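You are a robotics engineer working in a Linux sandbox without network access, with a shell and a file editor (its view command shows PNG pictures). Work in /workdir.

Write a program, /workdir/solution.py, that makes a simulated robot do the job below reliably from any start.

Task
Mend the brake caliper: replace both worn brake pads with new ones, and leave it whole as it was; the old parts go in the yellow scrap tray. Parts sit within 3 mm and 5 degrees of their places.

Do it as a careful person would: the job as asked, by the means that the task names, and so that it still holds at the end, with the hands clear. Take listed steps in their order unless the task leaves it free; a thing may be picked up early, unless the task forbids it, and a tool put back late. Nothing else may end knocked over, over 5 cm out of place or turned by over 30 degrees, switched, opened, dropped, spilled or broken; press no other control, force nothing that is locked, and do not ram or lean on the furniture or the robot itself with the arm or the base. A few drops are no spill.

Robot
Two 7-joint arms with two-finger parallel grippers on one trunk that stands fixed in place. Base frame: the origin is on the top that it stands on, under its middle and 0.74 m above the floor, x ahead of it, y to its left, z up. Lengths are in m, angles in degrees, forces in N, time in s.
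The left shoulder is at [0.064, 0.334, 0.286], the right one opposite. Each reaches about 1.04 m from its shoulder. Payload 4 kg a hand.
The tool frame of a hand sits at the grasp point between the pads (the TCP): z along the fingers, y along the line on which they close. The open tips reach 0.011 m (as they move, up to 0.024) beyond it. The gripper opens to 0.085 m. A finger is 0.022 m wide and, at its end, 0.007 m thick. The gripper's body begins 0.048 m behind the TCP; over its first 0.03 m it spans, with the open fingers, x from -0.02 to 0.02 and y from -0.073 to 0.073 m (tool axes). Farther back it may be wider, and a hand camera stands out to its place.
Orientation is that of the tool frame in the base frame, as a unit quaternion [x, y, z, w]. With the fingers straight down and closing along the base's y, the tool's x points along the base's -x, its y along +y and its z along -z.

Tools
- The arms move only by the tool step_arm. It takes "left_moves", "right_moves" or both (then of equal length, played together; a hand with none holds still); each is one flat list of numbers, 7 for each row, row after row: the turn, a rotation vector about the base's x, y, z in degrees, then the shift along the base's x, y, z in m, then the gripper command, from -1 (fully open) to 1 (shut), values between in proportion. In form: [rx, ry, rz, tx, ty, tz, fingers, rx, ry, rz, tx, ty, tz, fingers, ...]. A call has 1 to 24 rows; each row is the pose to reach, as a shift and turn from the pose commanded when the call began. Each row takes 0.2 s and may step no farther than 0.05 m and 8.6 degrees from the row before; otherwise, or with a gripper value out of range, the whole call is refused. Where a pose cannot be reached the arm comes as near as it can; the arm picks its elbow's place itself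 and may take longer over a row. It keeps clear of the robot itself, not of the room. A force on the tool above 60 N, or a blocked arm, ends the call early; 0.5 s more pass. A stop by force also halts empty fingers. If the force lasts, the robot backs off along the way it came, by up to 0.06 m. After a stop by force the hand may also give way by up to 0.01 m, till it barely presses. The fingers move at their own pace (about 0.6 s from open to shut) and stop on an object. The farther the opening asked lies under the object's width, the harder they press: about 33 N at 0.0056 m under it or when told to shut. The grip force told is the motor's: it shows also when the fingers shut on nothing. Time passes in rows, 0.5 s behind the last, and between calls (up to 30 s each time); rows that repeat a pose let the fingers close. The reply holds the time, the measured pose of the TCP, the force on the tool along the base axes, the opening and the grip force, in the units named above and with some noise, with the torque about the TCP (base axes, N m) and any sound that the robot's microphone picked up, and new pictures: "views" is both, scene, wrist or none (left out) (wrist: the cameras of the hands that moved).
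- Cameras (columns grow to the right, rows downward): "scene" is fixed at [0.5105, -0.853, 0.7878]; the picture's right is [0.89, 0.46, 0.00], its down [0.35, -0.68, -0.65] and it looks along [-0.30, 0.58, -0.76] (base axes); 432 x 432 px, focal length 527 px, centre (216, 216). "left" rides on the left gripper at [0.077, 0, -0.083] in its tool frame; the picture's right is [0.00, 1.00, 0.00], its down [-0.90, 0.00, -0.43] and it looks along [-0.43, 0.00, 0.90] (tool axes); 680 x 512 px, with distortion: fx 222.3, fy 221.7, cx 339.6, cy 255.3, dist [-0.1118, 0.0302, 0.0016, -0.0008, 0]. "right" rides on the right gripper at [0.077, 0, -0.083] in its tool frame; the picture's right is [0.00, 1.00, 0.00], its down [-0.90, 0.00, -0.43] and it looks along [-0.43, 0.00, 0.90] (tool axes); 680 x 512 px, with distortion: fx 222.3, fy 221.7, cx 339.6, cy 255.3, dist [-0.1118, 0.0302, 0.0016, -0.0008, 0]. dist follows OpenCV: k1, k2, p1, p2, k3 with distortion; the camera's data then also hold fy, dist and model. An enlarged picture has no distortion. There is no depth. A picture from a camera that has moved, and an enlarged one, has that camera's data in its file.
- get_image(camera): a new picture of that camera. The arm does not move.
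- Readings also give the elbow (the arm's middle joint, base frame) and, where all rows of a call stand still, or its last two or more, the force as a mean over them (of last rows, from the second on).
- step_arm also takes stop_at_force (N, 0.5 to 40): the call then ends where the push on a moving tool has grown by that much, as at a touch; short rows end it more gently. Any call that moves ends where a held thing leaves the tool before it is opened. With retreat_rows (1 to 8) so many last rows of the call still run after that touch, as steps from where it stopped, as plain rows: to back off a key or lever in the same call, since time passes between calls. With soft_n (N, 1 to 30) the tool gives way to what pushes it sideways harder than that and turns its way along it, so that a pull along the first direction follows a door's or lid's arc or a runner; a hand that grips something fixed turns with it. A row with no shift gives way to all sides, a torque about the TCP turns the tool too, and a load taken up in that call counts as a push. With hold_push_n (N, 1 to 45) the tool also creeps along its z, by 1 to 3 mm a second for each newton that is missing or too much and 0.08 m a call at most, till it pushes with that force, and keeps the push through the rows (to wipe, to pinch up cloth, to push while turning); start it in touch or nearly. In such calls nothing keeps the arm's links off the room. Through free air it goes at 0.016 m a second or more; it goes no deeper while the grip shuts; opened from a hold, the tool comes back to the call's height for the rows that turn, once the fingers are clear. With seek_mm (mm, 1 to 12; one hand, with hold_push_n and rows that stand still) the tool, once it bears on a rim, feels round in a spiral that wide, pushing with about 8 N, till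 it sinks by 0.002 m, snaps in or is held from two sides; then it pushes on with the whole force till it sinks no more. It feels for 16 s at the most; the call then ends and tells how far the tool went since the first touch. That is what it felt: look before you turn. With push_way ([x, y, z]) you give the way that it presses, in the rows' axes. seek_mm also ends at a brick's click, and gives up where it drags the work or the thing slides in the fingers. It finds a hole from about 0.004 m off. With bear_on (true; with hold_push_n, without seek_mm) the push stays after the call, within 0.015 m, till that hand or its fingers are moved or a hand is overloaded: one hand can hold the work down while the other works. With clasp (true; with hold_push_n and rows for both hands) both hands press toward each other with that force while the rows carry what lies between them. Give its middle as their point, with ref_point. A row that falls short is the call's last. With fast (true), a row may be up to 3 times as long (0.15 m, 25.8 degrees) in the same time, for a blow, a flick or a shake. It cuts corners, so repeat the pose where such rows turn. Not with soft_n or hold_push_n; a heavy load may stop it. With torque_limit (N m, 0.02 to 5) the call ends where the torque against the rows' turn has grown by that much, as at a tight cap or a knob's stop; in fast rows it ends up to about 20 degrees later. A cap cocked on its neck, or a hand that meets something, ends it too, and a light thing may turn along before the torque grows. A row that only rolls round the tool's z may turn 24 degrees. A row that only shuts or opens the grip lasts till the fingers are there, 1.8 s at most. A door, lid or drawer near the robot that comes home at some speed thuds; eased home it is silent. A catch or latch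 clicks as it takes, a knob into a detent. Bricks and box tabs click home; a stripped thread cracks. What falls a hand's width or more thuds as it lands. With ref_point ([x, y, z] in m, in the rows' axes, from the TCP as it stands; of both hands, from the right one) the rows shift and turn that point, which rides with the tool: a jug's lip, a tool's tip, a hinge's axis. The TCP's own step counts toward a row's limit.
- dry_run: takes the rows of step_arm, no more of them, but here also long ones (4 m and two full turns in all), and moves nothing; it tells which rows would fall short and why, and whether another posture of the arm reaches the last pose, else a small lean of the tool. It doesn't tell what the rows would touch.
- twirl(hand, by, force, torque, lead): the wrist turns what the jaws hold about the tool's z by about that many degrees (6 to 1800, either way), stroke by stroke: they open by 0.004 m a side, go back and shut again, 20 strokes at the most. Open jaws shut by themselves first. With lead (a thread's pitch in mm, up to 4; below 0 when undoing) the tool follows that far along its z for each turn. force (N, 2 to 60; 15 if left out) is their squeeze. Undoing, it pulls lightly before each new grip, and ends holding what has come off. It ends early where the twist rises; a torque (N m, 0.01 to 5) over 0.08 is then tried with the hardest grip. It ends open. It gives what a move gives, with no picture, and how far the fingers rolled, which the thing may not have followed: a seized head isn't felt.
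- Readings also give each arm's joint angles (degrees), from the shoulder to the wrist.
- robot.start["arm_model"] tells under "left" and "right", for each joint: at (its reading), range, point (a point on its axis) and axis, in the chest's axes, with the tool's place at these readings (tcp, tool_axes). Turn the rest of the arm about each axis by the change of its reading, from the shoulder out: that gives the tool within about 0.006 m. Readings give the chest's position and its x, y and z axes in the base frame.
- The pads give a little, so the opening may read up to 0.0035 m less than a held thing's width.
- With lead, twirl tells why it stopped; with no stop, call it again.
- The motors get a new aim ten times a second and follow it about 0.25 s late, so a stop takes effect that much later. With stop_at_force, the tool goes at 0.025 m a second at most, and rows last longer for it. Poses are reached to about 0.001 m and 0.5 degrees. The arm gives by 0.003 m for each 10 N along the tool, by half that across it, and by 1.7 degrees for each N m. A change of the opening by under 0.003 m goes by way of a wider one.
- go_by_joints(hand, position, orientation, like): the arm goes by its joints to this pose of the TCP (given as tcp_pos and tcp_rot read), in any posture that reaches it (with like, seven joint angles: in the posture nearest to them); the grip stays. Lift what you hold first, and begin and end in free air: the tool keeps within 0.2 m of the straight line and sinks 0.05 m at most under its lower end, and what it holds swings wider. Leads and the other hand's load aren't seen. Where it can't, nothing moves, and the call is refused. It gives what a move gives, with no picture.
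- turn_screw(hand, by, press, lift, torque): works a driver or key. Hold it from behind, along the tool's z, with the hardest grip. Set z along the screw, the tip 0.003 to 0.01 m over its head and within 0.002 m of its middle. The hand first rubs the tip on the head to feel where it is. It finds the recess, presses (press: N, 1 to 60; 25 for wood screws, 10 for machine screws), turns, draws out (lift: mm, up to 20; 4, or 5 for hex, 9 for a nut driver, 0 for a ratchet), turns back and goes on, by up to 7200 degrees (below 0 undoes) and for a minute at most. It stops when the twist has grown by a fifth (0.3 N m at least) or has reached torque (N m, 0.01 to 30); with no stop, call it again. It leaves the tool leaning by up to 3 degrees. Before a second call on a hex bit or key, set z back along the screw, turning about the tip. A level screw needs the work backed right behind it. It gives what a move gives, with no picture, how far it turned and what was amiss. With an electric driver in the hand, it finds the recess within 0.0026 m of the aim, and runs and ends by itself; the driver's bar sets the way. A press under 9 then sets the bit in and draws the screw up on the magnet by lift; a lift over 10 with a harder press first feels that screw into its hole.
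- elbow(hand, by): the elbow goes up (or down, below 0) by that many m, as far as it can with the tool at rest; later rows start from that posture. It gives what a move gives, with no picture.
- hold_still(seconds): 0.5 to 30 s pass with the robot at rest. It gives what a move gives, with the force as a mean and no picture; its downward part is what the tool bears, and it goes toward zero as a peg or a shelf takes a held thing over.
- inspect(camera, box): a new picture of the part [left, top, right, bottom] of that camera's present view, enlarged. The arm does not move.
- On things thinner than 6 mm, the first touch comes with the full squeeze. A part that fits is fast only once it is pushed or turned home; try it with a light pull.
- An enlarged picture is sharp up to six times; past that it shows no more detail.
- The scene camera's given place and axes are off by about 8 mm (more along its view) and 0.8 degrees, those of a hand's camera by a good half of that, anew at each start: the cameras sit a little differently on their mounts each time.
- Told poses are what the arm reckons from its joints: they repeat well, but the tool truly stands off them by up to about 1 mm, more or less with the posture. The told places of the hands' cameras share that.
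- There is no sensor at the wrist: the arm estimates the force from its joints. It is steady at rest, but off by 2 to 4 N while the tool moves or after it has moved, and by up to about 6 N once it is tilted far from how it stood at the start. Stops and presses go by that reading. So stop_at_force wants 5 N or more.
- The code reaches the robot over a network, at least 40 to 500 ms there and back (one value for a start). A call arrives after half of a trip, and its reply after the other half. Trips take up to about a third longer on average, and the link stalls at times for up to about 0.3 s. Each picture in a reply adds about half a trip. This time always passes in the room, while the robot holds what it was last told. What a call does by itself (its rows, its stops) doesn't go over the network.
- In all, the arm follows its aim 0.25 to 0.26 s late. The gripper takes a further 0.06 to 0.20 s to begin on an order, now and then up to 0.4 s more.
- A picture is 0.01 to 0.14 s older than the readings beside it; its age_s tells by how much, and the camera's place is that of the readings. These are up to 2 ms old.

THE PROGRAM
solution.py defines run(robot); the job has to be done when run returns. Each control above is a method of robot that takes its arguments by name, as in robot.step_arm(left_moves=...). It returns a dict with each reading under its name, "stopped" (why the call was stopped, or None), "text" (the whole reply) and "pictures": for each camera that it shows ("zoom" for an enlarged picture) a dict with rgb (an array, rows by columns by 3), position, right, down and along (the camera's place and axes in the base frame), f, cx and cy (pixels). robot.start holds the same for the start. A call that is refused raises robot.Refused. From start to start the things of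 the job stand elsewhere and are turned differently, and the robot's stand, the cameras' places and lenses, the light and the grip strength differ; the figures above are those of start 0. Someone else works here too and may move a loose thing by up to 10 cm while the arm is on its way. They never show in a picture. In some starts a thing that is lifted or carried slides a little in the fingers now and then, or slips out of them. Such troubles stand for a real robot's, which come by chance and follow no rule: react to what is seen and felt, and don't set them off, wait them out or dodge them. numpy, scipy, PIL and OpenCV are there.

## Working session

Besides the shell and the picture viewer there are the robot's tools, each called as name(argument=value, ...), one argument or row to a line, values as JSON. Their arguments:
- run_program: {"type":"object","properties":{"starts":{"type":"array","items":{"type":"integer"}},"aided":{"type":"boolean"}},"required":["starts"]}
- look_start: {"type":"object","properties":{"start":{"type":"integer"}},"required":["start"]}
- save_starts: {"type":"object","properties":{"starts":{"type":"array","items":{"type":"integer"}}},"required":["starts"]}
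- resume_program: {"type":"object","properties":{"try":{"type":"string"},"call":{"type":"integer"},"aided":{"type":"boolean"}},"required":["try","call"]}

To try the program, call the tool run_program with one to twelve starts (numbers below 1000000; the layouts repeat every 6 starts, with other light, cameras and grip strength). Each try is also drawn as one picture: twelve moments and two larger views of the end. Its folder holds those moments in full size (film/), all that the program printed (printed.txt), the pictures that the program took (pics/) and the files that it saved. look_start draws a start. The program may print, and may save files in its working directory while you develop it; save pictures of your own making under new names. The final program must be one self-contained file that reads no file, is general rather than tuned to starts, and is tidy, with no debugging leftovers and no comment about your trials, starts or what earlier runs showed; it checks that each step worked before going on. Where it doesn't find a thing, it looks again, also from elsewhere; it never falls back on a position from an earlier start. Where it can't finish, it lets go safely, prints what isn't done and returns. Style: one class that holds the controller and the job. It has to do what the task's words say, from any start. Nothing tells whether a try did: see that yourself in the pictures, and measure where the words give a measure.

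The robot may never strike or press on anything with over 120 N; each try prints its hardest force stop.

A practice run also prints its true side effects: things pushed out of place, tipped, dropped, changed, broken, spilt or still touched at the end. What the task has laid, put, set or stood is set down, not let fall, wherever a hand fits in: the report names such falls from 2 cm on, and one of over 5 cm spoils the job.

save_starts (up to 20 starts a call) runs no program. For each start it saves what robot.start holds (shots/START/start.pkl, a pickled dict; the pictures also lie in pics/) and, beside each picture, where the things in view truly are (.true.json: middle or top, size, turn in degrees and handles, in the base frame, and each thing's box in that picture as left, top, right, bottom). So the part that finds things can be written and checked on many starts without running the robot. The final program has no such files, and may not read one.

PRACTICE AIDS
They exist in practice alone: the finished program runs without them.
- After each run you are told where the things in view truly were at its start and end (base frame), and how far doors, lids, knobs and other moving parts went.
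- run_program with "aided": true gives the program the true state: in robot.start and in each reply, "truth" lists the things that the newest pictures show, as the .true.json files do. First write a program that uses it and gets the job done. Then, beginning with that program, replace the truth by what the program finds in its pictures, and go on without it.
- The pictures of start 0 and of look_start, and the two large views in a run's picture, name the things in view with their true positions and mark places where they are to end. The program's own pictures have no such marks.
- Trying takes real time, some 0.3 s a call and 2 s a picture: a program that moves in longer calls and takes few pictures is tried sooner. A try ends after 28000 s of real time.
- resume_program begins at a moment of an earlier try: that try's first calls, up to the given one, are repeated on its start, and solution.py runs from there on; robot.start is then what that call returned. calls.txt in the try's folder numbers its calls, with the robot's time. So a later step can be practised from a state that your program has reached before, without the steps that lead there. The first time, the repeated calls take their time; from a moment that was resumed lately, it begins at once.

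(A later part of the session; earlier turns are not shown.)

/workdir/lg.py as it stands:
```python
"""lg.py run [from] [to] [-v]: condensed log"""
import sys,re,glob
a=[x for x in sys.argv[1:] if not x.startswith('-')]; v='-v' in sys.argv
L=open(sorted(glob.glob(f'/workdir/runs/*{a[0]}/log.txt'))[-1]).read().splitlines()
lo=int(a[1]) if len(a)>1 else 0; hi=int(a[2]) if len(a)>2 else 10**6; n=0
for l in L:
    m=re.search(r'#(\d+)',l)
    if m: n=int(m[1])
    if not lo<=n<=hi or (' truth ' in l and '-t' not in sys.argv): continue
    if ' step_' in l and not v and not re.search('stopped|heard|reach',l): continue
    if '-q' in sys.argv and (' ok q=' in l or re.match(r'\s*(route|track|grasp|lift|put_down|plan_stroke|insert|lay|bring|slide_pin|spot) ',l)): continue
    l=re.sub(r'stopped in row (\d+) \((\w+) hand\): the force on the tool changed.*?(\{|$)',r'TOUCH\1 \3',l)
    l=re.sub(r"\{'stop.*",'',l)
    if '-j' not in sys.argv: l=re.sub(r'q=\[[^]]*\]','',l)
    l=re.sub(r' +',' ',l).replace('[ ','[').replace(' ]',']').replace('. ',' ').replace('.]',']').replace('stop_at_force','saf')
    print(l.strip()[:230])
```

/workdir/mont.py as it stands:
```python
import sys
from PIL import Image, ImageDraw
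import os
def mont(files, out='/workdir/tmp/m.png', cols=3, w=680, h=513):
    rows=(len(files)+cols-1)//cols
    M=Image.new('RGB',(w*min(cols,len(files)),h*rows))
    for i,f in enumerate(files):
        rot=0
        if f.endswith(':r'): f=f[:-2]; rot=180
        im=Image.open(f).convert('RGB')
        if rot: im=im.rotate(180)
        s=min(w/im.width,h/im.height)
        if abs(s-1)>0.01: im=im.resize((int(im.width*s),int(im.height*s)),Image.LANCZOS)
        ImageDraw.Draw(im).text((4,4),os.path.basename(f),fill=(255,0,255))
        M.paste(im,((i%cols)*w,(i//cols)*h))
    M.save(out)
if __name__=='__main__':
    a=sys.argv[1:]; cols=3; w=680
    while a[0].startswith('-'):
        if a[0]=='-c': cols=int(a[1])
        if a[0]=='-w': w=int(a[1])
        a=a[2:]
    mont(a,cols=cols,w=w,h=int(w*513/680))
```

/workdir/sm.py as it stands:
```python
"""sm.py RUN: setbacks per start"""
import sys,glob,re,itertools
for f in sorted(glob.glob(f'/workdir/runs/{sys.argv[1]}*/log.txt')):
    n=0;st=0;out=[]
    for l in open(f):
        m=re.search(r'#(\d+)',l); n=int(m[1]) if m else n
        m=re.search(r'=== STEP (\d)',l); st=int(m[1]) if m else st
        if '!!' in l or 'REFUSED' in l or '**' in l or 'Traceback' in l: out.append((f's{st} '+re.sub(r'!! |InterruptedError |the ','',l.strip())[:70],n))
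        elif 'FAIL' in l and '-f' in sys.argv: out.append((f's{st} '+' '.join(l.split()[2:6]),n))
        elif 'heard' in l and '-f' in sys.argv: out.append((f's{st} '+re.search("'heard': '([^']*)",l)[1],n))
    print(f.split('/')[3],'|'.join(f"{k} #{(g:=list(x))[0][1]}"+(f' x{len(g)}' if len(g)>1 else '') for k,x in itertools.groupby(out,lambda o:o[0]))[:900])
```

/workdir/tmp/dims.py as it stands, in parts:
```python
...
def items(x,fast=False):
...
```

run_program(
  starts=[75,76,77,78,79,80,81,82,83,84,85,86],
  aided=true,
)

```text
start 75: the program ran to its end; ended at 449 s after 235 calls; force stops 0; side effects: none; picture: runs/036_start75/film.png
truly, at the start (base frame, m): brake caliper middle [0.32, 0.211, 0.056], turned 169.0 degrees; new brake pad middle [0.559, 0.261, 0.039], turned -171.0 degrees; new brake pad middle [0.572, 0.172, 0.039], turned -171.0 degrees; pad pin middle [0.344, 0.218, 0.098], turned 169.0 degrees; pad pin middle [0.302, 0.226, 0.098], turned 169.0 degrees; dust cover middle [0.32, 0.211, 0.116], turned 169.0 degrees; yellow scrap tray top [0.063, 0.166, 0.004], turned 178.0 degrees; brake caliper leaflet middle [0.319, -0.087, 0.133], turned 174.0 degrees; brake pad board middle [0.567, 0.209, 0.016], turned -171.0 degrees
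truly, at the end (base frame, m): brake caliper middle [0.32, 0.211, 0.056], turned 169.0 degrees; new brake pad middle [0.321, 0.218, 0.09], turned -11.0 degrees; new brake pad middle [0.318, 0.205, 0.09], turned 169.0 degrees; pad pin middle [0.343, 0.218, 0.098], turned 169.0 degrees; pad pin middle [0.301, 0.226, 0.098], turned 169.0 degrees; dust cover middle [0.32, 0.211, 0.116], turned 169.0 degrees; worn brake pad middle [0.067, 0.205, 0.007], turned -123.0 degrees; worn brake pad middle [0.063, 0.125, 0.007], turned -123.0 degrees; yellow scrap tray top [0.063, 0.166, 0.004], turned 178.0 degrees; brake caliper leaflet middle [0.319, -0.087, 0.133], turned 174.0 degrees

start 76: the program ran to its end; ended at 385 s after 233 calls; force stops 0; side effects: none; picture: runs/036_start76/film.png
truly, at the start (base frame, m): brake caliper middle [0.208, -0.311, 0.056], turned 83.0 degrees; new brake pad middle [0.26, -0.584, 0.039], turned 87.0 degrees; new brake pad middle [0.17, -0.579, 0.039], turned 87.0 degrees; pad pin middle [0.216, -0.333, 0.098], turned 83.0 degrees; pad pin middle [0.221, -0.292, 0.098], turned 83.0 degrees; dust cover middle [0.208, -0.311, 0.116], turned 83.0 degrees; yellow scrap tray top [0.206, -0.013, 0.004], turned 84.0 degrees; brake pad board middle [0.207, -0.581, 0.016], turned 87.0 degrees; yellow scrap tray middle [0.206, -0.013, 0.02], turned 84.0 degrees
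truly, at the end (base frame, m): brake caliper middle [0.208, -0.311, 0.056], turned 83.0 degrees; new brake pad middle [0.201, -0.31, 0.09], turned 83.0 degrees; new brake pad middle [0.214, -0.312, 0.09], turned -97.0 degrees; pad pin middle [0.216, -0.333, 0.098], turned 83.0 degrees; pad pin middle [0.221, -0.291, 0.098], turned 83.0 degrees; dust cover middle [0.208, -0.311, 0.116], turned 84.0 degrees; worn brake pad middle [0.168, -0.009, 0.007], turned -96.0 degrees; worn brake pad middle [0.244, -0.015, 0.007], turned -126.0 degrees; yellow scrap tray top [0.206, -0.013, 0.004], turned 84.0 degrees

start 77: the program ran to its end; ended at 481 s after 288 calls; force stops 0; side effects: none; picture: runs/036_start77/film.png
truly, at the start (base frame, m): brake caliper middle [0.204, 0.25, 0.056], turned -98.0 degrees; new brake pad middle [0.111, 0.536, 0.039], turned -86.0 degrees; new brake pad middle [0.201, 0.542, 0.039], turned -86.0 degrees; pad pin middle [0.196, 0.273, 0.098], turned -98.0 degrees; pad pin middle [0.19, 0.231, 0.098], turned -98.0 degrees; dust cover middle [0.204, 0.25, 0.116], turned -98.0 degrees; yellow scrap tray top [0.195, -0.015, 0.004], turned -88.0 degrees; brake caliper leaflet middle [0.462, 0.219, 0.133], turned -87.0 degrees; yellow scrap tray middle [0.195, -0.015, 0.02], turned -88.0 degrees; brake pad board middle [0.164, 0.539, 0.016], turned -86.0 degrees
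truly, at the end (base frame, m): brake caliper middle [0.204, 0.25, 0.056], turned -98.0 degrees; new brake pad middle [0.21, 0.249, 0.09], turned -98.0 degrees; new brake pad middle [0.197, 0.251, 0.09], turned 82.0 degrees; pad pin middle [0.196, 0.272, 0.098], turned -98.0 degrees; pad pin middle [0.19, 0.231, 0.098], turned -98.0 degrees; dust cover middle [0.204, 0.25, 0.116], turned -98.0 degrees; worn brake pad middle [0.158, -0.015, 0.007], turned 122.0 degrees; worn brake pad middle [0.237, -0.013, 0.007], turned -58.0 degrees; yellow scrap tray top [0.195, -0.015, 0.004], turned -88.0 degrees; brake caliper leaflet middle [0.462, 0.219, 0.133], turned -87.0 degrees

start 78: the program ran to its end; ended at 429 s after 235 calls; force stops 0; side effects: none; picture: runs/036_start78/film.png
truly, at the start (base frame, m): brake caliper middle [0.228, -0.302, 0.056], turned 95.0 degrees; new brake pad middle [0.249, -0.607, 0.039], turned 80.0 degrees; new brake pad middle [0.16, -0.592, 0.039], turned 80.0 degrees; pad pin middle [0.241, -0.322, 0.098], turned 95.0 degrees; pad pin middle [0.237, -0.28, 0.098], turned 95.0 degrees; dust cover middle [0.228, -0.302, 0.116], turned 95.0 degrees; yellow scrap tray top [0.233, -0.022, 0.004], turned 57.0 degrees; brake pad board middle [0.197, -0.598, 0.016], turned 80.0 degrees; yellow scrap tray middle [0.233, -0.022, 0.02], turned 57.0 degrees
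truly, at the end (base frame, m): brake caliper middle [0.228, -0.302, 0.056], turned 95.0 degrees; new brake pad middle [0.222, -0.303, 0.09], turned 95.0 degrees; new brake pad middle [0.235, -0.301, 0.09], turned -85.0 degrees; pad pin middle [0.241, -0.321, 0.098], turned 96.0 degrees; pad pin middle [0.237, -0.28, 0.098], turned 95.0 degrees; dust cover middle [0.228, -0.302, 0.116], turned 96.0 degrees; worn brake pad middle [0.265, -0.042, 0.007], turned 56.0 degrees; worn brake pad middle [0.202, -0.002, 0.007], turned 56.0 degrees; yellow scrap tray top [0.233, -0.022, 0.004], turned 57.0 degrees

start 79: the program ran to its end; ended at 548 s after 288 calls; force stops 0; side effects: none; picture: runs/036_start79/film.png
truly, at the start (base frame, m): brake caliper middle [0.201, 0.264, 0.056], turned -98.0 degrees; new brake pad middle [0.114, 0.557, 0.039], turned -103.0 degrees; new brake pad middle [0.201, 0.537, 0.039], turned -103.0 degrees; pad pin middle [0.193, 0.286, 0.098], turned -98.0 degrees; pad pin middle [0.187, 0.245, 0.098], turned -98.0 degrees; dust cover middle [0.201, 0.264, 0.116], turned -98.0 degrees; yellow scrap tray top [0.232, 0.002, 0.004], turned -119.0 degrees; brake caliper leaflet middle [0.483, 0.207, 0.133], turned -89.0 degrees; yellow scrap tray middle [0.232, 0.002, 0.02], turned -119.0 degrees
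truly, at the end (base frame, m): brake caliper middle [0.201, 0.264, 0.056], turned -98.0 degrees; new brake pad middle [0.207, 0.263, 0.09], turned -98.0 degrees; new brake pad middle [0.194, 0.264, 0.09], turned 82.0 degrees; pad pin middle [0.193, 0.286, 0.098], turned -98.0 degrees; dust cover middle [0.201, 0.264, 0.116], turned -98.0 degrees; worn brake pad middle [0.199, 0.023, 0.007], turned 121.0 degrees; worn brake pad middle [0.266, -0.019, 0.007], turned 121.0 degrees; yellow scrap tray top [0.232, 0.002, 0.004], turned -119.0 degrees; brake caliper leaflet middle [0.483, 0.207, 0.133], turned -89.0 degrees

start 80: the program ran to its end; ended at 453 s after 240 calls; force stops 0; side effects: none; picture: runs/036_start80/film.png
truly, at the start (base frame, m): brake caliper middle [0.207, 0.28, 0.056], turned -66.0 degrees; new brake pad middle [0.12, 0.556, 0.039], turned -90.0 degrees; new brake pad middle [0.21, 0.555, 0.039], turned -90.0 degrees; pad pin middle [0.188, 0.295, 0.098], turned -66.0 degrees; pad pin middle [0.205, 0.257, 0.098], turned -66.0 degrees; dust cover middle [0.207, 0.28, 0.116], turned -66.0 degrees; yellow scrap tray top [0.185, 0.01, 0.004], turned -110.0 degrees; brake caliper leaflet middle [0.472, 0.195, 0.133], turned -103.0 degrees; yellow scrap tray middle [0.185, 0.01, 0.02], turned -110.0 degrees; brake pad board middle [0.173, 0.556, 0.016], turned -90.0 degrees
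truly, at the end (base frame, m): brake caliper middle [0.207, 0.28, 0.056], turned -66.0 degrees; new brake pad middle [0.213, 0.283, 0.09], turned -66.0 degrees; new brake pad middle [0.201, 0.278, 0.09], turned 114.0 degrees; pad pin middle [0.187, 0.294, 0.098], turned -65.0 degrees; pad pin middle [0.205, 0.257, 0.098], turned -66.0 degrees; dust cover middle [0.207, 0.28, 0.116], turned -66.0 degrees; worn brake pad middle [0.15, 0.023, 0.007], turned 100.0 degrees; worn brake pad middle [0.224, -0.003, 0.007], turned -49.0 degrees; yellow scrap tray top [0.185, 0.01, 0.004], turned -110.0 degrees; brake caliper leaflet middle [0.472, 0.195, 0.133], turned -103.0 degrees

start 81: the program ran to its end; ended at 445 s after 230 calls; force stops 0; side effects: none; picture: runs/036_start81/film.png
truly, at the start (base frame, m): brake caliper middle [0.32, 0.211, 0.056], turned 169.0 degrees; new brake pad middle [0.559, 0.261, 0.039], turned -171.0 degrees; new brake pad middle [0.572, 0.172, 0.039], turned -171.0 degrees; pad pin middle [0.344, 0.218, 0.098], turned 169.0 degrees; pad pin middle [0.302, 0.226, 0.098], turned 169.0 degrees; dust cover middle [0.32, 0.211, 0.116], turned 169.0 degrees; yellow scrap tray top [0.064, 0.166, 0.004], turned 178.0 degrees; brake caliper leaflet middle [0.319, -0.088, 0.133], turned 174.0 degrees; brake pad board middle [0.567, 0.209, 0.016], turned -171.0 degrees
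truly, at the end (base frame, m): brake caliper middle [0.32, 0.211, 0.056], turned 169.0 degrees; new brake pad middle [0.322, 0.218, 0.09], turned -11.0 degrees; new brake pad middle [0.319, 0.205, 0.09], turned 169.0 degrees; pad pin middle [0.343, 0.218, 0.098], turned 169.0 degrees; pad pin middle [0.301, 0.226, 0.098], turned 169.0 degrees; dust cover middle [0.32, 0.211, 0.116], turned 169.0 degrees; worn brake pad middle [0.066, 0.205, 0.007], turned -122.0 degrees; worn brake pad middle [0.064, 0.124, 0.007], turned -122.0 degrees; yellow scrap tray top [0.063, 0.166, 0.004], turned 178.0 degrees; brake caliper leaflet middle [0.319, -0.088, 0.133], turned 174.0 degrees

start 82: the program ran to its end; ended at 408 s after 232 calls; force stops 0; side effects: none; picture: runs/036_start82/film.png
truly, at the start (base frame, m): brake caliper middle [0.208, -0.311, 0.056], turned 83.0 degrees; new brake pad middle [0.26, -0.584, 0.039], turned 87.0 degrees; new brake pad middle [0.17, -0.579, 0.039], turned 87.0 degrees; pad pin middle [0.216, -0.333, 0.098], turned 83.0 degrees; pad pin middle [0.221, -0.292, 0.098], turned 83.0 degrees; dust cover middle [0.208, -0.311, 0.116], turned 83.0 degrees; yellow scrap tray top [0.206, -0.013, 0.004], turned 84.0 degrees; brake pad board middle [0.207, -0.581, 0.016], turned 87.0 degrees; yellow scrap tray middle [0.206, -0.013, 0.02], turned 84.0 degrees
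truly, at the end (base frame, m): brake caliper middle [0.208, -0.311, 0.056], turned 83.0 degrees; new brake pad middle [0.201, -0.31, 0.09], turned 83.0 degrees; new brake pad middle [0.214, -0.311, 0.09], turned -97.0 degrees; pad pin middle [0.216, -0.333, 0.098], turned 84.0 degrees; pad pin middle [0.221, -0.291, 0.098], turned 83.0 degrees; dust cover middle [0.208, -0.311, 0.116], turned 83.0 degrees; worn brake pad middle [0.17, -0.009, 0.007], turned -97.0 degrees; worn brake pad middle [0.244, -0.015, 0.007], turned -125.0 degrees; yellow scrap tray top [0.206, -0.013, 0.004], turned 84.0 degrees

start 83: the program ran to its end; ended at 494 s after 290 calls; force stops 0; side effects: none; picture: runs/036_start83/film.png
truly, at the start (base frame, m): brake caliper middle [0.204, 0.25, 0.056], turned -98.0 degrees; new brake pad middle [0.111, 0.536, 0.039], turned -86.0 degrees; new brake pad middle [0.201, 0.542, 0.039], turned -86.0 degrees; pad pin middle [0.196, 0.273, 0.098], turned -98.0 degrees; pad pin middle [0.19, 0.231, 0.098], turned -98.0 degrees; dust cover middle [0.204, 0.25, 0.116], turned -98.0 degrees; yellow scrap tray top [0.195, -0.015, 0.004], turned -88.0 degrees; brake caliper leaflet middle [0.462, 0.219, 0.133], turned -87.0 degrees; yellow scrap tray middle [0.195, -0.015, 0.02], turned -88.0 degrees; brake pad board middle [0.164, 0.539, 0.016], turned -86.0 degrees
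truly, at the end (base frame, m): brake caliper middle [0.204, 0.25, 0.056], turned -98.0 degrees; new brake pad middle [0.21, 0.25, 0.09], turned -99.0 degrees; new brake pad middle [0.197, 0.251, 0.09], turned 82.0 degrees; pad pin middle [0.196, 0.273, 0.098], turned -98.0 degrees; dust cover middle [0.204, 0.25, 0.116], turned -98.0 degrees; worn brake pad middle [0.158, -0.015, 0.007], turned 121.0 degrees; worn brake pad middle [0.236, -0.013, 0.007], turned -59.0 degrees; yellow scrap tray top [0.195, -0.015, 0.004], turned -88.0 degrees; brake caliper leaflet middle [0.462, 0.219, 0.133], turned -87.0 degrees

start 84: the program ran to its end; ended at 436 s after 232 calls; force stops 0; side effects: none; picture: runs/036_start84/film.png
truly, at the start (base frame, m): brake caliper middle [0.228, -0.302, 0.056], turned 95.0 degrees; new brake pad middle [0.249, -0.607, 0.039], turned 80.0 degrees; new brake pad middle [0.16, -0.592, 0.039], turned 80.0 degrees; pad pin middle [0.241, -0.322, 0.098], turned 95.0 degrees; pad pin middle [0.237, -0.28, 0.098], turned 95.0 degrees; dust cover middle [0.228, -0.302, 0.116], turned 95.0 degrees; yellow scrap tray top [0.233, -0.022, 0.004], turned 57.0 degrees; yellow scrap tray middle [0.233, -0.022, 0.02], turned 57.0 degrees; brake pad board middle [0.197, -0.598, 0.016], turned 80.0 degrees
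truly, at the end (base frame, m): brake caliper middle [0.228, -0.302, 0.056], turned 95.0 degrees; new brake pad middle [0.221, -0.303, 0.09], turned 96.0 degrees; new brake pad middle [0.234, -0.301, 0.09], turned -85.0 degrees; pad pin middle [0.241, -0.321, 0.098], turned 95.0 degrees; pad pin middle [0.237, -0.279, 0.098], turned 96.0 degrees; dust cover middle [0.228, -0.302, 0.116], turned 95.0 degrees; worn brake pad middle [0.267, -0.044, 0.007], turned 57.0 degrees; worn brake pad middle [0.201, 0.0, 0.007], turned 57.0 degrees; yellow scrap tray top [0.233, -0.022, 0.004], turned 57.0 degrees

start 85: the program ran to its end; ended at 577 s after 303 calls; force stops 0; side effects: none; picture: runs/036_start85/film.png
truly, at the start (base frame, m): brake caliper middle [0.201, 0.264, 0.056], turned -98.0 degrees; new brake pad middle [0.114, 0.557, 0.039], turned -103.0 degrees; new brake pad middle [0.201, 0.537, 0.039], turned -103.0 degrees; pad pin middle [0.193, 0.286, 0.098], turned -98.0 degrees; pad pin middle [0.187, 0.245, 0.098], turned -98.0 degrees; dust cover middle [0.201, 0.264, 0.116], turned -98.0 degrees; yellow scrap tray top [0.232, 0.002, 0.004], turned -119.0 degrees; brake caliper leaflet middle [0.483, 0.207, 0.133], turned -89.0 degrees; yellow scrap tray middle [0.232, 0.002, 0.02], turned -119.0 degrees; brake pad board middle [0.165, 0.545, 0.016], turned -103.0 degrees
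truly, at the end (base frame, m): brake caliper middle [0.201, 0.263, 0.056], turned -98.0 degrees; new brake pad middle [0.207, 0.262, 0.09], turned -98.0 degrees; new brake pad middle [0.195, 0.264, 0.09], turned 82.0 degrees; pad pin middle [0.193, 0.286, 0.098], turned -98.0 degrees; dust cover middle [0.201, 0.263, 0.116], turned -98.0 degrees; worn brake pad middle [0.199, 0.023, 0.007], turned 120.0 degrees; worn brake pad middle [0.268, -0.016, 0.007], turned -59.0 degrees; yellow scrap tray top [0.232, 0.002, 0.004], turned -119.0 degrees; brake caliper leaflet middle [0.483, 0.207, 0.133], turned -89.0 degrees

start 86: the program ran to its end; ended at 434 s after 236 calls; force stops 0; side effects: none; picture: runs/036_start86/film.png
truly, at the start (base frame, m): brake caliper middle [0.207, 0.28, 0.056], turned -66.0 degrees; new brake pad middle [0.12, 0.556, 0.039], turned -90.0 degrees; new brake pad middle [0.21, 0.555, 0.039], turned -90.0 degrees; pad pin middle [0.188, 0.295, 0.098], turned -66.0 degrees; pad pin middle [0.205, 0.257, 0.098], turned -66.0 degrees; dust cover middle [0.207, 0.28, 0.116], turned -66.0 degrees; yellow scrap tray top [0.185, 0.01, 0.004], turned -110.0 degrees; brake caliper leaflet middle [0.472, 0.195, 0.133], turned -103.0 degrees; yellow scrap tray middle [0.185, 0.01, 0.02], turned -110.0 degrees; brake pad board middle [0.173, 0.556, 0.016], turned -90.0 degrees
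truly, at the end (base frame, m): brake caliper middle [0.207, 0.28, 0.056], turned -66.0 degrees; new brake pad middle [0.212, 0.283, 0.09], turned -66.0 degrees; new brake pad middle [0.201, 0.277, 0.09], turned 114.0 degrees; pad pin middle [0.188, 0.295, 0.098], turned -66.0 degrees; pad pin middle [0.205, 0.257, 0.098], turned -66.0 degrees; dust cover middle [0.207, 0.28, 0.116], turned -66.0 degrees; worn brake pad middle [0.151, 0.024, 0.007], turned 99.0 degrees; worn brake pad middle [0.225, -0.002, 0.007], turned -50.0 degrees; yellow scrap tray top [0.185, 0.01, 0.004], turned -110.0 degrees; brake caliper leaflet middle [0.472, 0.195, 0.133], turned -103.0 degrees
```

```bash
cd /workdir && python3 sm.py 036 2>&1 | cut -c1-260; for r in 035_start73 036_start79 036_start83 036_start85; do echo $r; grep "refine pin ok" runs/$r/log.txt | tail -3 | cut -c1-200 | tr -s ' '; done; python3 - <<'E'
import glob,re,collections
import numpy as np
Q=collections.defaultdict(list)
for f in sorted(glob.glob('/workdir/runs/03[56]_*/log.txt')):
    for l in open(f):
        m=re.search(r'#(\d+) refine (.+?) (ok|FAIL) q=(\S+)',l)
        if m: Q[m[2]].append((float(m[4]),f.split('/')[-2],m[1],m[3]))
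for k,v in Q.items():
    v.sort(); print(k,len(v),np.percentile([x[0] for x in v],[1,5,50]).round(2),[(x[0],x[1][4:],x[2]) for x in v[:6]])
E
```

```text
036_start75 
036_start76 
036_start77 s3 worn pad keeps slipping out of fingers #135
036_start78 
036_start79 
036_start80 s6 cover is not seen where it should be #204
036_start81 s4 new pad is not seen where it should be #140
036_start82 
036_start83 
036_start84 
036_start85 
036_start86 
035_start73
 #257 refine pin ok q=0.81 cm=0.86 q0=0.77 d=[ 0.3 -1. -0.4 0.7 -0. 0.6] place=[-20.7 -50. 97. 2. -0. 0.4]
 #274 refine pin ok q=0.86 cm=0.78 q0=0.86 d=[ 0.3 0.3 -0. 0. 0. 0.7] place=[-20.7 -30. 98. 0. 0. 0.7]
 #291 refine pin ok q=0.69 cm=0.64 q0=0.69 d=[ 0.3 0.1 -0. -0. -0. -2.1] place=[ 21.6 -30. 98. 0. -0. 0.8]
036_start79
 #215 refine pin ok q=0.90 cm=0.89 q0=0.89 d=[ 0. -1.1 -0.1 0.1 -0. 0.6] place=[-20.8 -53.4 96.9 2. -0. 0.9]
 #231 refine pin ok q=0.77 cm=0.90 q0=0.77 d=[ 0.2 0.2 -0. 0. -0. -0.5] place=[-20.8 -30. 98. 0. -0. -0.5]
 #248 refine pin ok q=0.73 cm=0.75 q0=0.73 d=[ 0.2 0. -0. -0. -0. -2. ] place=[ 21.6 -30. 98. 0. -0. 0.6]
036_start83
 #210 refine pin ok q=0.86 cm=0.81 q0=0.84 d=[ 0.8 -0. 0.3 -0.6 0. 1.3] place=[-20.1 -46. 98. 0.1 0. 1.5]
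 #226 refine pin ok q=0.84 cm=0.86 q0=0.84 d=[-0.1 0.5 0. -0. -0. 0.9] place=[-21.3 -30. 98. 0. 0. -0.6]
 #243 refine pin ok q=0.88 cm=0.82 q0=0.88 d=[ 0.1 0.1 0. -0. -0. 0. ] place=[ 21.2 -30. 98. 0. 0. -0.3]
036_start85
 #237 refine pin ok q=0.83 cm=0.82 q0=0.76 d=[ 0.1 -1.3 -0.4 0.9 -0. 0.1] place=[-20.4 -48.8 97.1 2. -0. 0.8]
 #254 refine pin ok q=0.89 cm=0.86 q0=0.89 d=[-0.1 0.3 -0. 0. -0. 0.6] place=[-21.1 -30. 98. 0. -0. 0.6]
 #271 refine pin ok q=0.81 cm=0.81 q0=0.81 d=[-0. 0. 0. 0. -0. -0.5] place=[ 21.1 -30. 98. 0. 0. -0.1]
caliper 898 [0.66 0.74 0.89] [(0.59, 'start80', '189'), (0.59, 'start86', '62'), (0.62, 'start78', '186'), (0.62, 'start80', '172'), (0.63, 'start80', '170'), (0.63, 'start82', '187')]
pad board 126 [0.82 0.85 0.96] [(0.77, 'start63', '150'), (0.81, 'start86', '128'), (0.83, 'start67', '155'), (0.83, 'start75', '26'), (0.85, 'start69', '26'), (0.85, 'start76', '148')]
scrap tray 96 [0.67 0.83 0.91] [(0.64, 'start63', '95'), (0.67, 'start75', '100'), (0.7, 'start69', '97'), (0.73, 'start63', '116'), (0.79, 'start68', '137'), (0.84, 'start71', '26')]
cover 297 [0.06 0.78 0.96] [(0.0, 'start71', '262'), (0.0, 'start71', '265'), (0.03, 'start80', '207'), (0.06, 'start80', '204'), (0.72, 'start73', '48'), (0.73, 'start75', '209')]
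pin 479 [0.   0.   0.75] [(0.0, 'start65', '226'), (0.0, 'start65', '52'), (0.0, 'start65', '54'), (0.0, 'start65', '74'), (0.0, 'start65', '81'), (0.0, 'start65', '94')]
worn pad 297 [0.42 0.66 0.9 ] [(0.37, 'start81', '93'), (0.38, 'start63', '95'), (0.39, 'start75', '121'), (0.42, 'start75', '100'), (0.45, 'start69', '97'), (0.48, 'start69', '118')]
new pad 307 [0.6  0.84 0.92] [(0.0, 'start67', '190'), (0.4, 'start81', '140'), (0.51, 'start69', '147'), (0.6, 'start77', '205'), (0.61, 'start65', '192'), (0.74, 'start86', '146')]
```

```bash
cd /workdir && python3 lg.py 036_start81 134 150 -v 2>/dev/null | cut -c1-200 | head -40; python3 - <<'E'
import cv2,numpy as np
fs=['036_start81/o/093_worn.jpg','036_start81/o/140_new.jpg','035_start69/o/147_new.jpg','036_start80/o/189_caliper.jpg','036_start86/o/062_caliper.jpg','035_start63/o/095_scrap.jpg']
ims=[cv2.resize(cv2.imread('/workdir/runs/'+f),(560,420)) for f in fs]
cv2.imwrite('/workdir/tmp/m.png',np.vstack([np.hstack(ims[:3]),np.hstack(ims[3:])]))
E
```

```text
#134 step_7 l t=268.1 p=[322.2 222.5 183.2] F=[-0.8 -0.1 -1.2] gap=22.0 saf=15
#135 refine new pad ok q=0.89 cm=0.88 q0=0.89 d=[0 -0 -0 0 0 0] place=[-0.8 -0.1 70.6 -126.7 126.6 -1.1]
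#135 refine caliper ok q=0.79 cm=0.92 q0=0.79 d=[-0.2 -1.2 0.1 -0.4 0 -0] place=[319.6 212.6 -1.3 0.1 0 169.3]
#136 step_17 l t=273.4 p=[321.4 222.3 167.4] F=[-0.1 0.4 -0.7] gap=22.0 saf=7
#137 step_22 l t=278.5 p=[321.9 222.5 129.8] F=[-1.7 0.7 1.2] gap=22.0 saf=8 TOUCH22
#138 step_1 l t=279.6 p=[322 222.5 129.8] F=[-1.3 0.8 1.1] gap=31.2
#139 step_5 l t=281.4 p=[321.3 222.6 164.8] F=[-0.1 -0.1 -0.3] gap=31.2
#140 refine caliper ok q=0.81 cm=0.92 q0=0.81 d=[-0 0.1 0.6 -0 -0 -0] place=[319.6 212.5 -0.7 0.1 -0 169.3]
#140 refine new pad FAIL q=0.40 cm=0.53 q0=0.40 d=[-0 -1.7 -0.6 -2.2 0.1 0.1] place=[-0 -9.2 60 0 0 180]
!! InterruptedError the new pad is not seen where it should be
locate new pad
#141 step_6 l t=284.6 p=[283 286.2 250.6] F=[-1.1 -0.8 -2.0] gap=31.2
#142 hold_0 r t=285.9 p=[359.7 -250.6 469.3] F=[1.5 0.3 -1.2] gap=84.8 seconds=0.5
#143 refine caliper ok q=0.86 cm=0.92 q0=0.86 d=[-0.4 1.8 0.4 0.3 0.1 -0] place=[319.7 210.6 -0.4 0 0.4 169.3]
#144 refine new pad ok q=0.87 cm=0.86 q0=0.87 d=[-0 0.2 -0.9 0.8 0.2 0.2] place=[0 -9.4 59.1 0.3 -1.2 -179.8]
bring new pad
route new pad
-> left w=22 cost=0.0 z=[-0 -0 -100] to caliper [0 9 60] up [0 0 100] z [-0 -0 -100] cpu 0
grasp left new pad
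#145 step_9 l t=290.2 p=[572.1 170.3 114.8] F=[-0.6 0.9 -2.0] gap=31.2
#146 step_1 l t=291.1 p=[571.9 170.6 115.2] F=[-0.1 0.9 -1.9] gap=31.2
#147 refine pad board ok q=0.99 cm=1.00 q0=0.99 d=[0.3 -0.7 -0.8 0.1 0.1 -0] place=[565.5 210.5 -0.9 -0 -0.2 -171.3]
#147 refine new pad ok q=0.92 cm=0.87 q0=0.92 d=[0 -0.2 -0.2 0.3 -0.1 0.1] place=[0 39.9 8.8 0.3 -0.1 0.1]
#148 step_6 l t=294.0 p=[571.9 171.4 98.8] F=[-1.9 0.8 -0.1] gap=31.2 saf=10
#149 refine pad board ok q=0.91 cm=0.98 q0=0.91 d=[-0 0.1 0 -0.1 0 0.1] place=[565.5 210.4 -0.9 -0 0 -171.2]
#149 refine new pad ok q=0.90 cm=0.88 q0=0.90 d=[0 -0 -0.1 0.1 -0 -0.1] place=[0 39.9 8.7 0.4 -0.1 0.1]
#150 step_5 l t=296.7 p=[571.9 171.9 79.7] F=[-0.8 0.0 0.1] gap=31.2 saf=10
```

View /workdir/tmp/m.png

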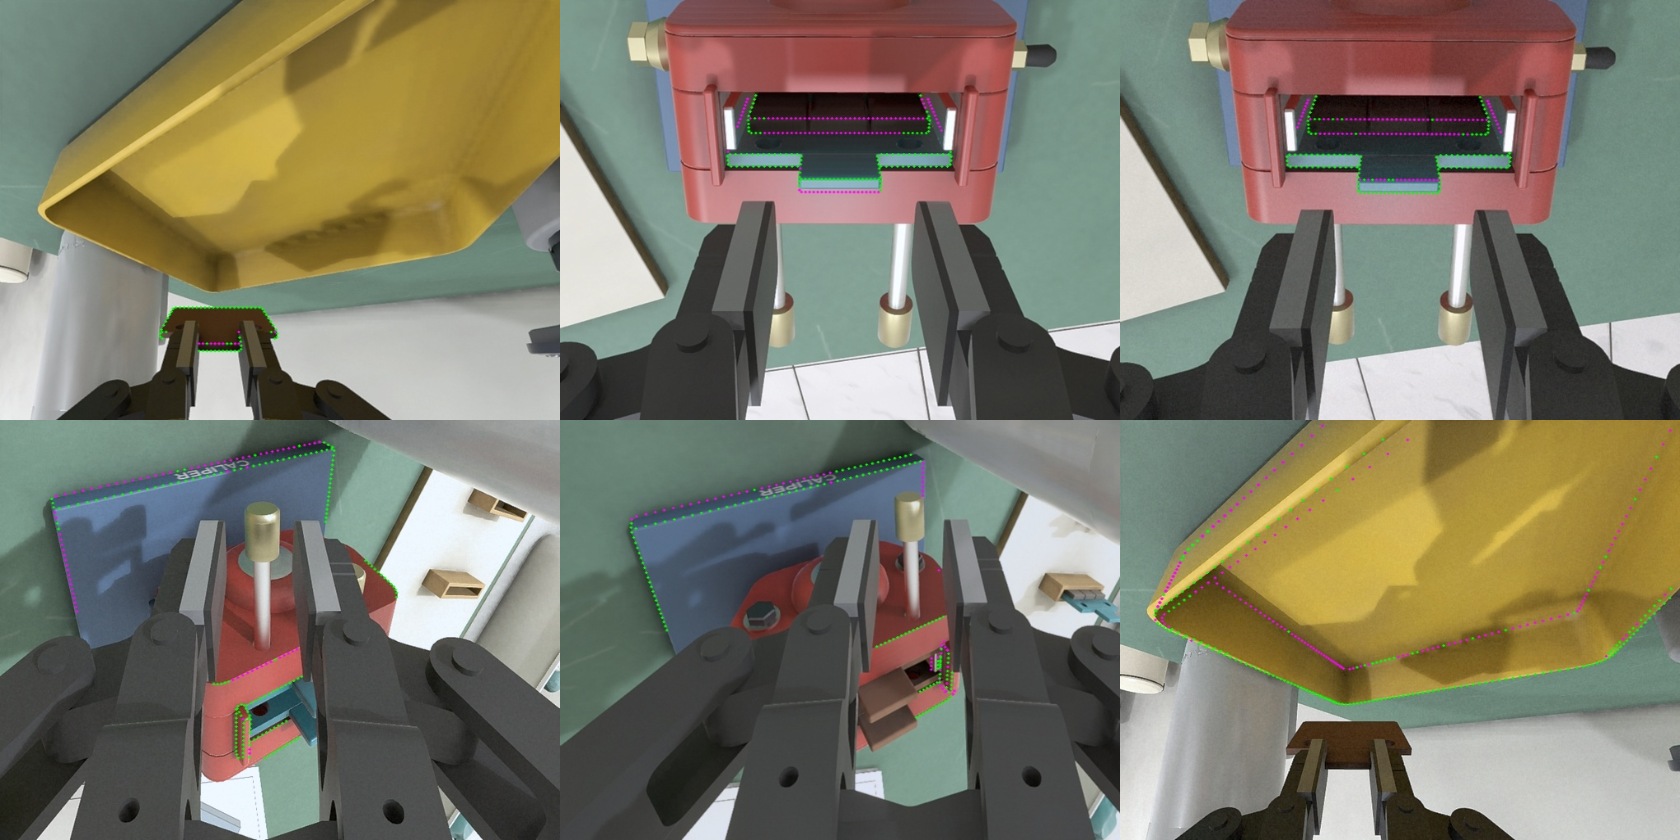

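```bash
cd /workdir && ls -t tmp/*.py | head -40 | tr '\n' ' '; echo; cat tmp/mc.py; cat off.py | head -70
```

```text
tmp/reg2.py tmp/reg.py tmp/devjob_old.py tmp/t.py tmp/cov.py tmp/mc.py tmp/why.py tmp/solution_028.py tmp/mm.py tmp/e.py tmp/x.py tmp/ps.py tmp/a.py tmp/hook_look.py tmp/t3.py tmp/t2.py tmp/t1.py tmp/new_job.py tmp/hook_seat.py tmp/boss.py tmp/dims.py tmp/rect.py tmp/col.py tmp/pole.py tmp/grid.py 
import os; os.environ['OMP_NUM_THREADS']=os.environ['OPENBLAS_NUM_THREADS']='1'
from off import *
import pickle, multiprocessing as mp
RUNS={0:'029_start48',1:'029_start49',2:'029_start44',3:'029_start45',4:'029_start46',5:'029_start47'}
MAPS=pickle.load(open('/workdir/tmp/maps.pkl','rb'))
LEAF={1:(.483,.207,-89),2:(.472,.195,-103),3:(.319,-.088,174),5:(.462,.219,-87)}
WEDGE=solid(None,[(x,y,z) for x in (-210,210) for y,z in ((-96,0),(96,0),(58,265),(55,265))])
def setup(lay,case,seed):
    rng=np.random.default_rng(seed*100+lay)
    j=ck(RUNS[lay],{'moved':6,'cover':1,'worn':3,'new':4}[case]); j.setbacks=[]; j.bench,j.unseen_below,j.bystanders=MAPS[RUNS[lay]]
    t={'moved':j.cover,'cover':j.cover,'worn':j.worn_pads[seed%2],'new':j.new_pads[seed%2]}[case]
    c=centre_of(t); obs=j.obstacles(j.active,t); G=gauge(obs)
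    for _ in range(2000):
        a=rng.uniform(0,2*np.pi); r=rng.uniform(.05,.1) if case=='moved' else .15*np.sqrt(rng.uniform())
        p=c[:2]+r*np.array([np.cos(a),np.sin(a)])
        rests=list(chain(*t.kind.rests))
        if case=='cover': rests=[LEVEL,turn('x',180),FLAT[0]]
        att=pose_of(t) if case=='moved' else turn('z',rng.uniform(0,360))@rests[rng.integers(len(rests))]
        level=level_under(np.r_[p,0.04],obs)
        if level>0.014 or case=='moved' and level>0: continue
        if level==0 and not ndimage.binary_closing(j.bench,iterations=3)[cell_of(p)]: continue
        P=resting(t.kind.solids,att,*p,level)
        if G(t.kind.balls,[raised(P,.004)])[0]>0: break
    rebase(t,None,P); t.in_doubt=False
    def sites():
        if case=='cover': return j.stopovers(t)
        return ([j.tray_site()] if case=='worn' else j.seat_sites(t))+j.stopovers(t)
    return j,t,sites
def leafgap(lay,tool,g):
    if lay not in LEAF: return 1.
    x,y,a=LEAF[lay]; pl=WEDGE.planes@invert(shift(x,y)@turn('z',a)); b=hand_balls(g.opening,g.width)
    return min(float(((apply(T,b[:,:3])@pl[:,:3].T+pl[:,3]).max(1)-b[:,3]).min()) for T in (tool,tool@STAND_OFF))
def one(a):
    lay,case,seed=a; j,t,sites=setup(*a); t0=time.process_time(); out=dict(key=a,at=centre_of(t),legs=[],ok=False)
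    for k in range(6):
        S=sites(); start=pose_of(t); leg=j.route(t,start,S); kind='leg'
        if not leg:
            leg=j.plan_drag(t,S); kind='drag'
            if not leg: break
        tools=[start@leg.grip.pose,pose_of(leg.site.base)@leg.option.place@leg.grip.pose]
        out['legs'].append((kind,leg.grip.cost,min(leafgap(lay,T,leg.grip) for T in tools),float(j.share_unseen(np.array(tools)).max())))
        rebase(t,leg.site.base,pose_of(leg.site.base)@leg.option.rest,leg.option.rest if leg.site.depth else None)
        if leg.site is S[0]: out['ok']=True; break
    out['cpu']=time.process_time()-t0
    return out
def mc(name,cases,n):
    with mp.Pool(2) as p: R=p.map(one,[(l,c,s) for c in cases for l in range(6) for s in range(n)],1)
    pickle.dump(R,open(f'/workdir/tmp/mc_{name}.pkl','wb'))
    for c in cases:
        r=[x for x in R if x['key'][1]==c]
        print(name,c,'n',len(r),'fail',[x['key'][::2] for x in r if not x['ok']],'drag',sum(any(l[0]=='drag' for l in x['legs']) for x in r),
              'legs',np.bincount([len(x['legs']) for x in r]),'leaf',[(x['key'][::2],round(min(l[2] for l in x['legs'])*1e3)) for x in r if any(l[2]<-.005 for l in x['legs'])],
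              'unseen',sum(any(l[3]>0 for l in x['legs']) for x in r),'corner',sum(any(l[1]>=6 for l in x['legs']) for x in r),'cpu',round(np.mean([x['cpu'] for x in r]),1),round(max(x['cpu'] for x in r)),flush=True)
"""offline access to saved views: j,hand,view,d = load('010_start9',132)"""
import sys,glob,time,os; sys.path.insert(0,'/workdir')
import devjob
from devjob import *
from devjob import _load,_six as six,_overlay as overlay
from mont import mont
def folder(run): return sorted(glob.glob(f'/workdir/runs/*{run}'))[-1]
def calls(run): return sorted(int(os.path.basename(f)[:-4]) for f in glob.glob(folder(run)+'/v/*.pkl'))
def load(run,n):
    d=_load(f'{folder(run)}/v/{n:03d}.pkl'); j=CaliperJob.__new__(CaliperJob); vars(j).update(d['state'])
    h=j.hands[HANDS.index(d['side'])]; j.bystanders=getattr(j,'bystanders',[])
    for t in j.things: t.has_fallen=getattr(t,'has_fallen',False)
    return j,h,j.view(h,d['pic']),d
def show(items,cols=3,w=600):
    F=[]
    for run,n in items:
        F.append(f'/workdir/tmp/{run}_{n}.png'); cv2.imwrite(F[-1],load(run,n)[3]['pic']['rgb'][...,::-1])
    mont(F,cols=cols,w=w,h=int(w*.754))
def crop(run,n,name,pick=0,size=150,scale=2,pose=None,refine=True):
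    """overlay of a thing after refit, cropped; returns file name"""
    j,h,v,d=load(run,n); j.active=h
    t=[t for t in j.things if t.kind.name==name][pick]
    if refine:
        if t.base and hasattr(t.base,'kind'): j.refine(v,t.base)
        ok=j.refine(v,t)
    P=pose_of(t) if pose is None else pose
    im=cv2.resize(np.clip(v.rgb[...,::-1]*255,0,255).astype(np.uint8),None,fx=scale,fy=scale,interpolation=cv2.INTER_CUBIC)
    pts,px,nn,col=visible_edges(v,t.kind.solids,invert(v.pose)@P,j.obstacles(h,t))
    off,w=find_edges(v,px,nn,col,4,1)
    for p,o,k in zip(px,off,w): cv2.circle(im,tuple((((p+.5)*scale-.5)*16).round().astype(int).tolist()),24,(0,255,0) if k>0.03 and abs(o)<1.5 else (255,0,255),-1,cv2.LINE_AA,4)
    c=((px.min(0)+px.max(0))/2*scale).astype(int); s=int(max(np.ptp(px,axis=0).max()/2+25,40)*scale)
    im=cv2.copyMakeBorder(im,s,s,s,s,0)[c[1]:c[1]+2*s,c[0]:c[0]+2*s]
    f=f'/workdir/tmp/{run}_{n}.png'; cv2.imwrite(f,im); print(run,n,six(t.place)); return f
def ck(run,step):
    d=_load(f'{folder(run)}/c/{step}.pkl'); j=CaliperJob.__new__(CaliperJob); vars(j).update(d['state']); return j
def remap(run,j=None):
    """redo map_bench from the saved lookout views; the result is put into j"""
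    n=_load(f"{folder(run)}/c/1.pkl")['calls']; k=ck(run,1); V=[load(run,n-1)[2],load(run,n)[2]]
    k.bench=np.zeros((CELLS,CELLS),bool); k.unseen_below=np.full((CELLS,CELLS),0.3); k.bystanders=[]
    k.wide_view=lambda h:V[HANDS.index(h.side)]; k.map_bench()
    if j: j.bench,j.unseen_below,j.bystanders=k.bench,k.unseen_below,k.bystanders
    return k
def trace(run,key,upto=999):
    last=None
    for n in calls(run):
        if n>upto: break
        c=_load(f"{folder(run)}/v/{n:03d}.pkl")
        p=[(*np.round(np.array(x['centre'])*1e3).astype(int).tolist(),x['yaw'],x['tilt']) for x in (c['truth'] or []) if key in x['name'] and 'centre' in x]
        if p:
            if p!=last: print(prev if last else '','->',n,'s',c['step'],p)
            last=p; prev=n
def respot(run,n,name,pick=0):
    """replay spot() from the wide view before call n with the saved zooms"""
    C=calls(run); k=C.index(n)
    w=next(x for x in C[k::-1] if np.any(load(run,x)[3]['pic'].get('dist',0)))
    j,h,v,d=load(run,w); j.active=h
    if not hasattr(j,'bystanders'): j.bystanders=[]
    T=[t for t in j.things if t.kind.name==name]; t=next((t for t in T if t.in_doubt),T[pick])
    Z=iter([load(run,x)[2] for x in C if w<x<=n]+[load(run,n)[2]]*3)
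    j.wide_view=lambda h:v; j.zoom=lambda *a:next(Z); t0=time.process_time()
    r=j.spot(h,t); print(run,n,r,(centre_of(t)*1e3).round(),(pose_of(t)[2,:3]*100).round(),'cpu %.0f'%(time.process_time()-t0),devjob._true(name.split()[0],load(run,n)[3]['truth']))
    return j,t
```

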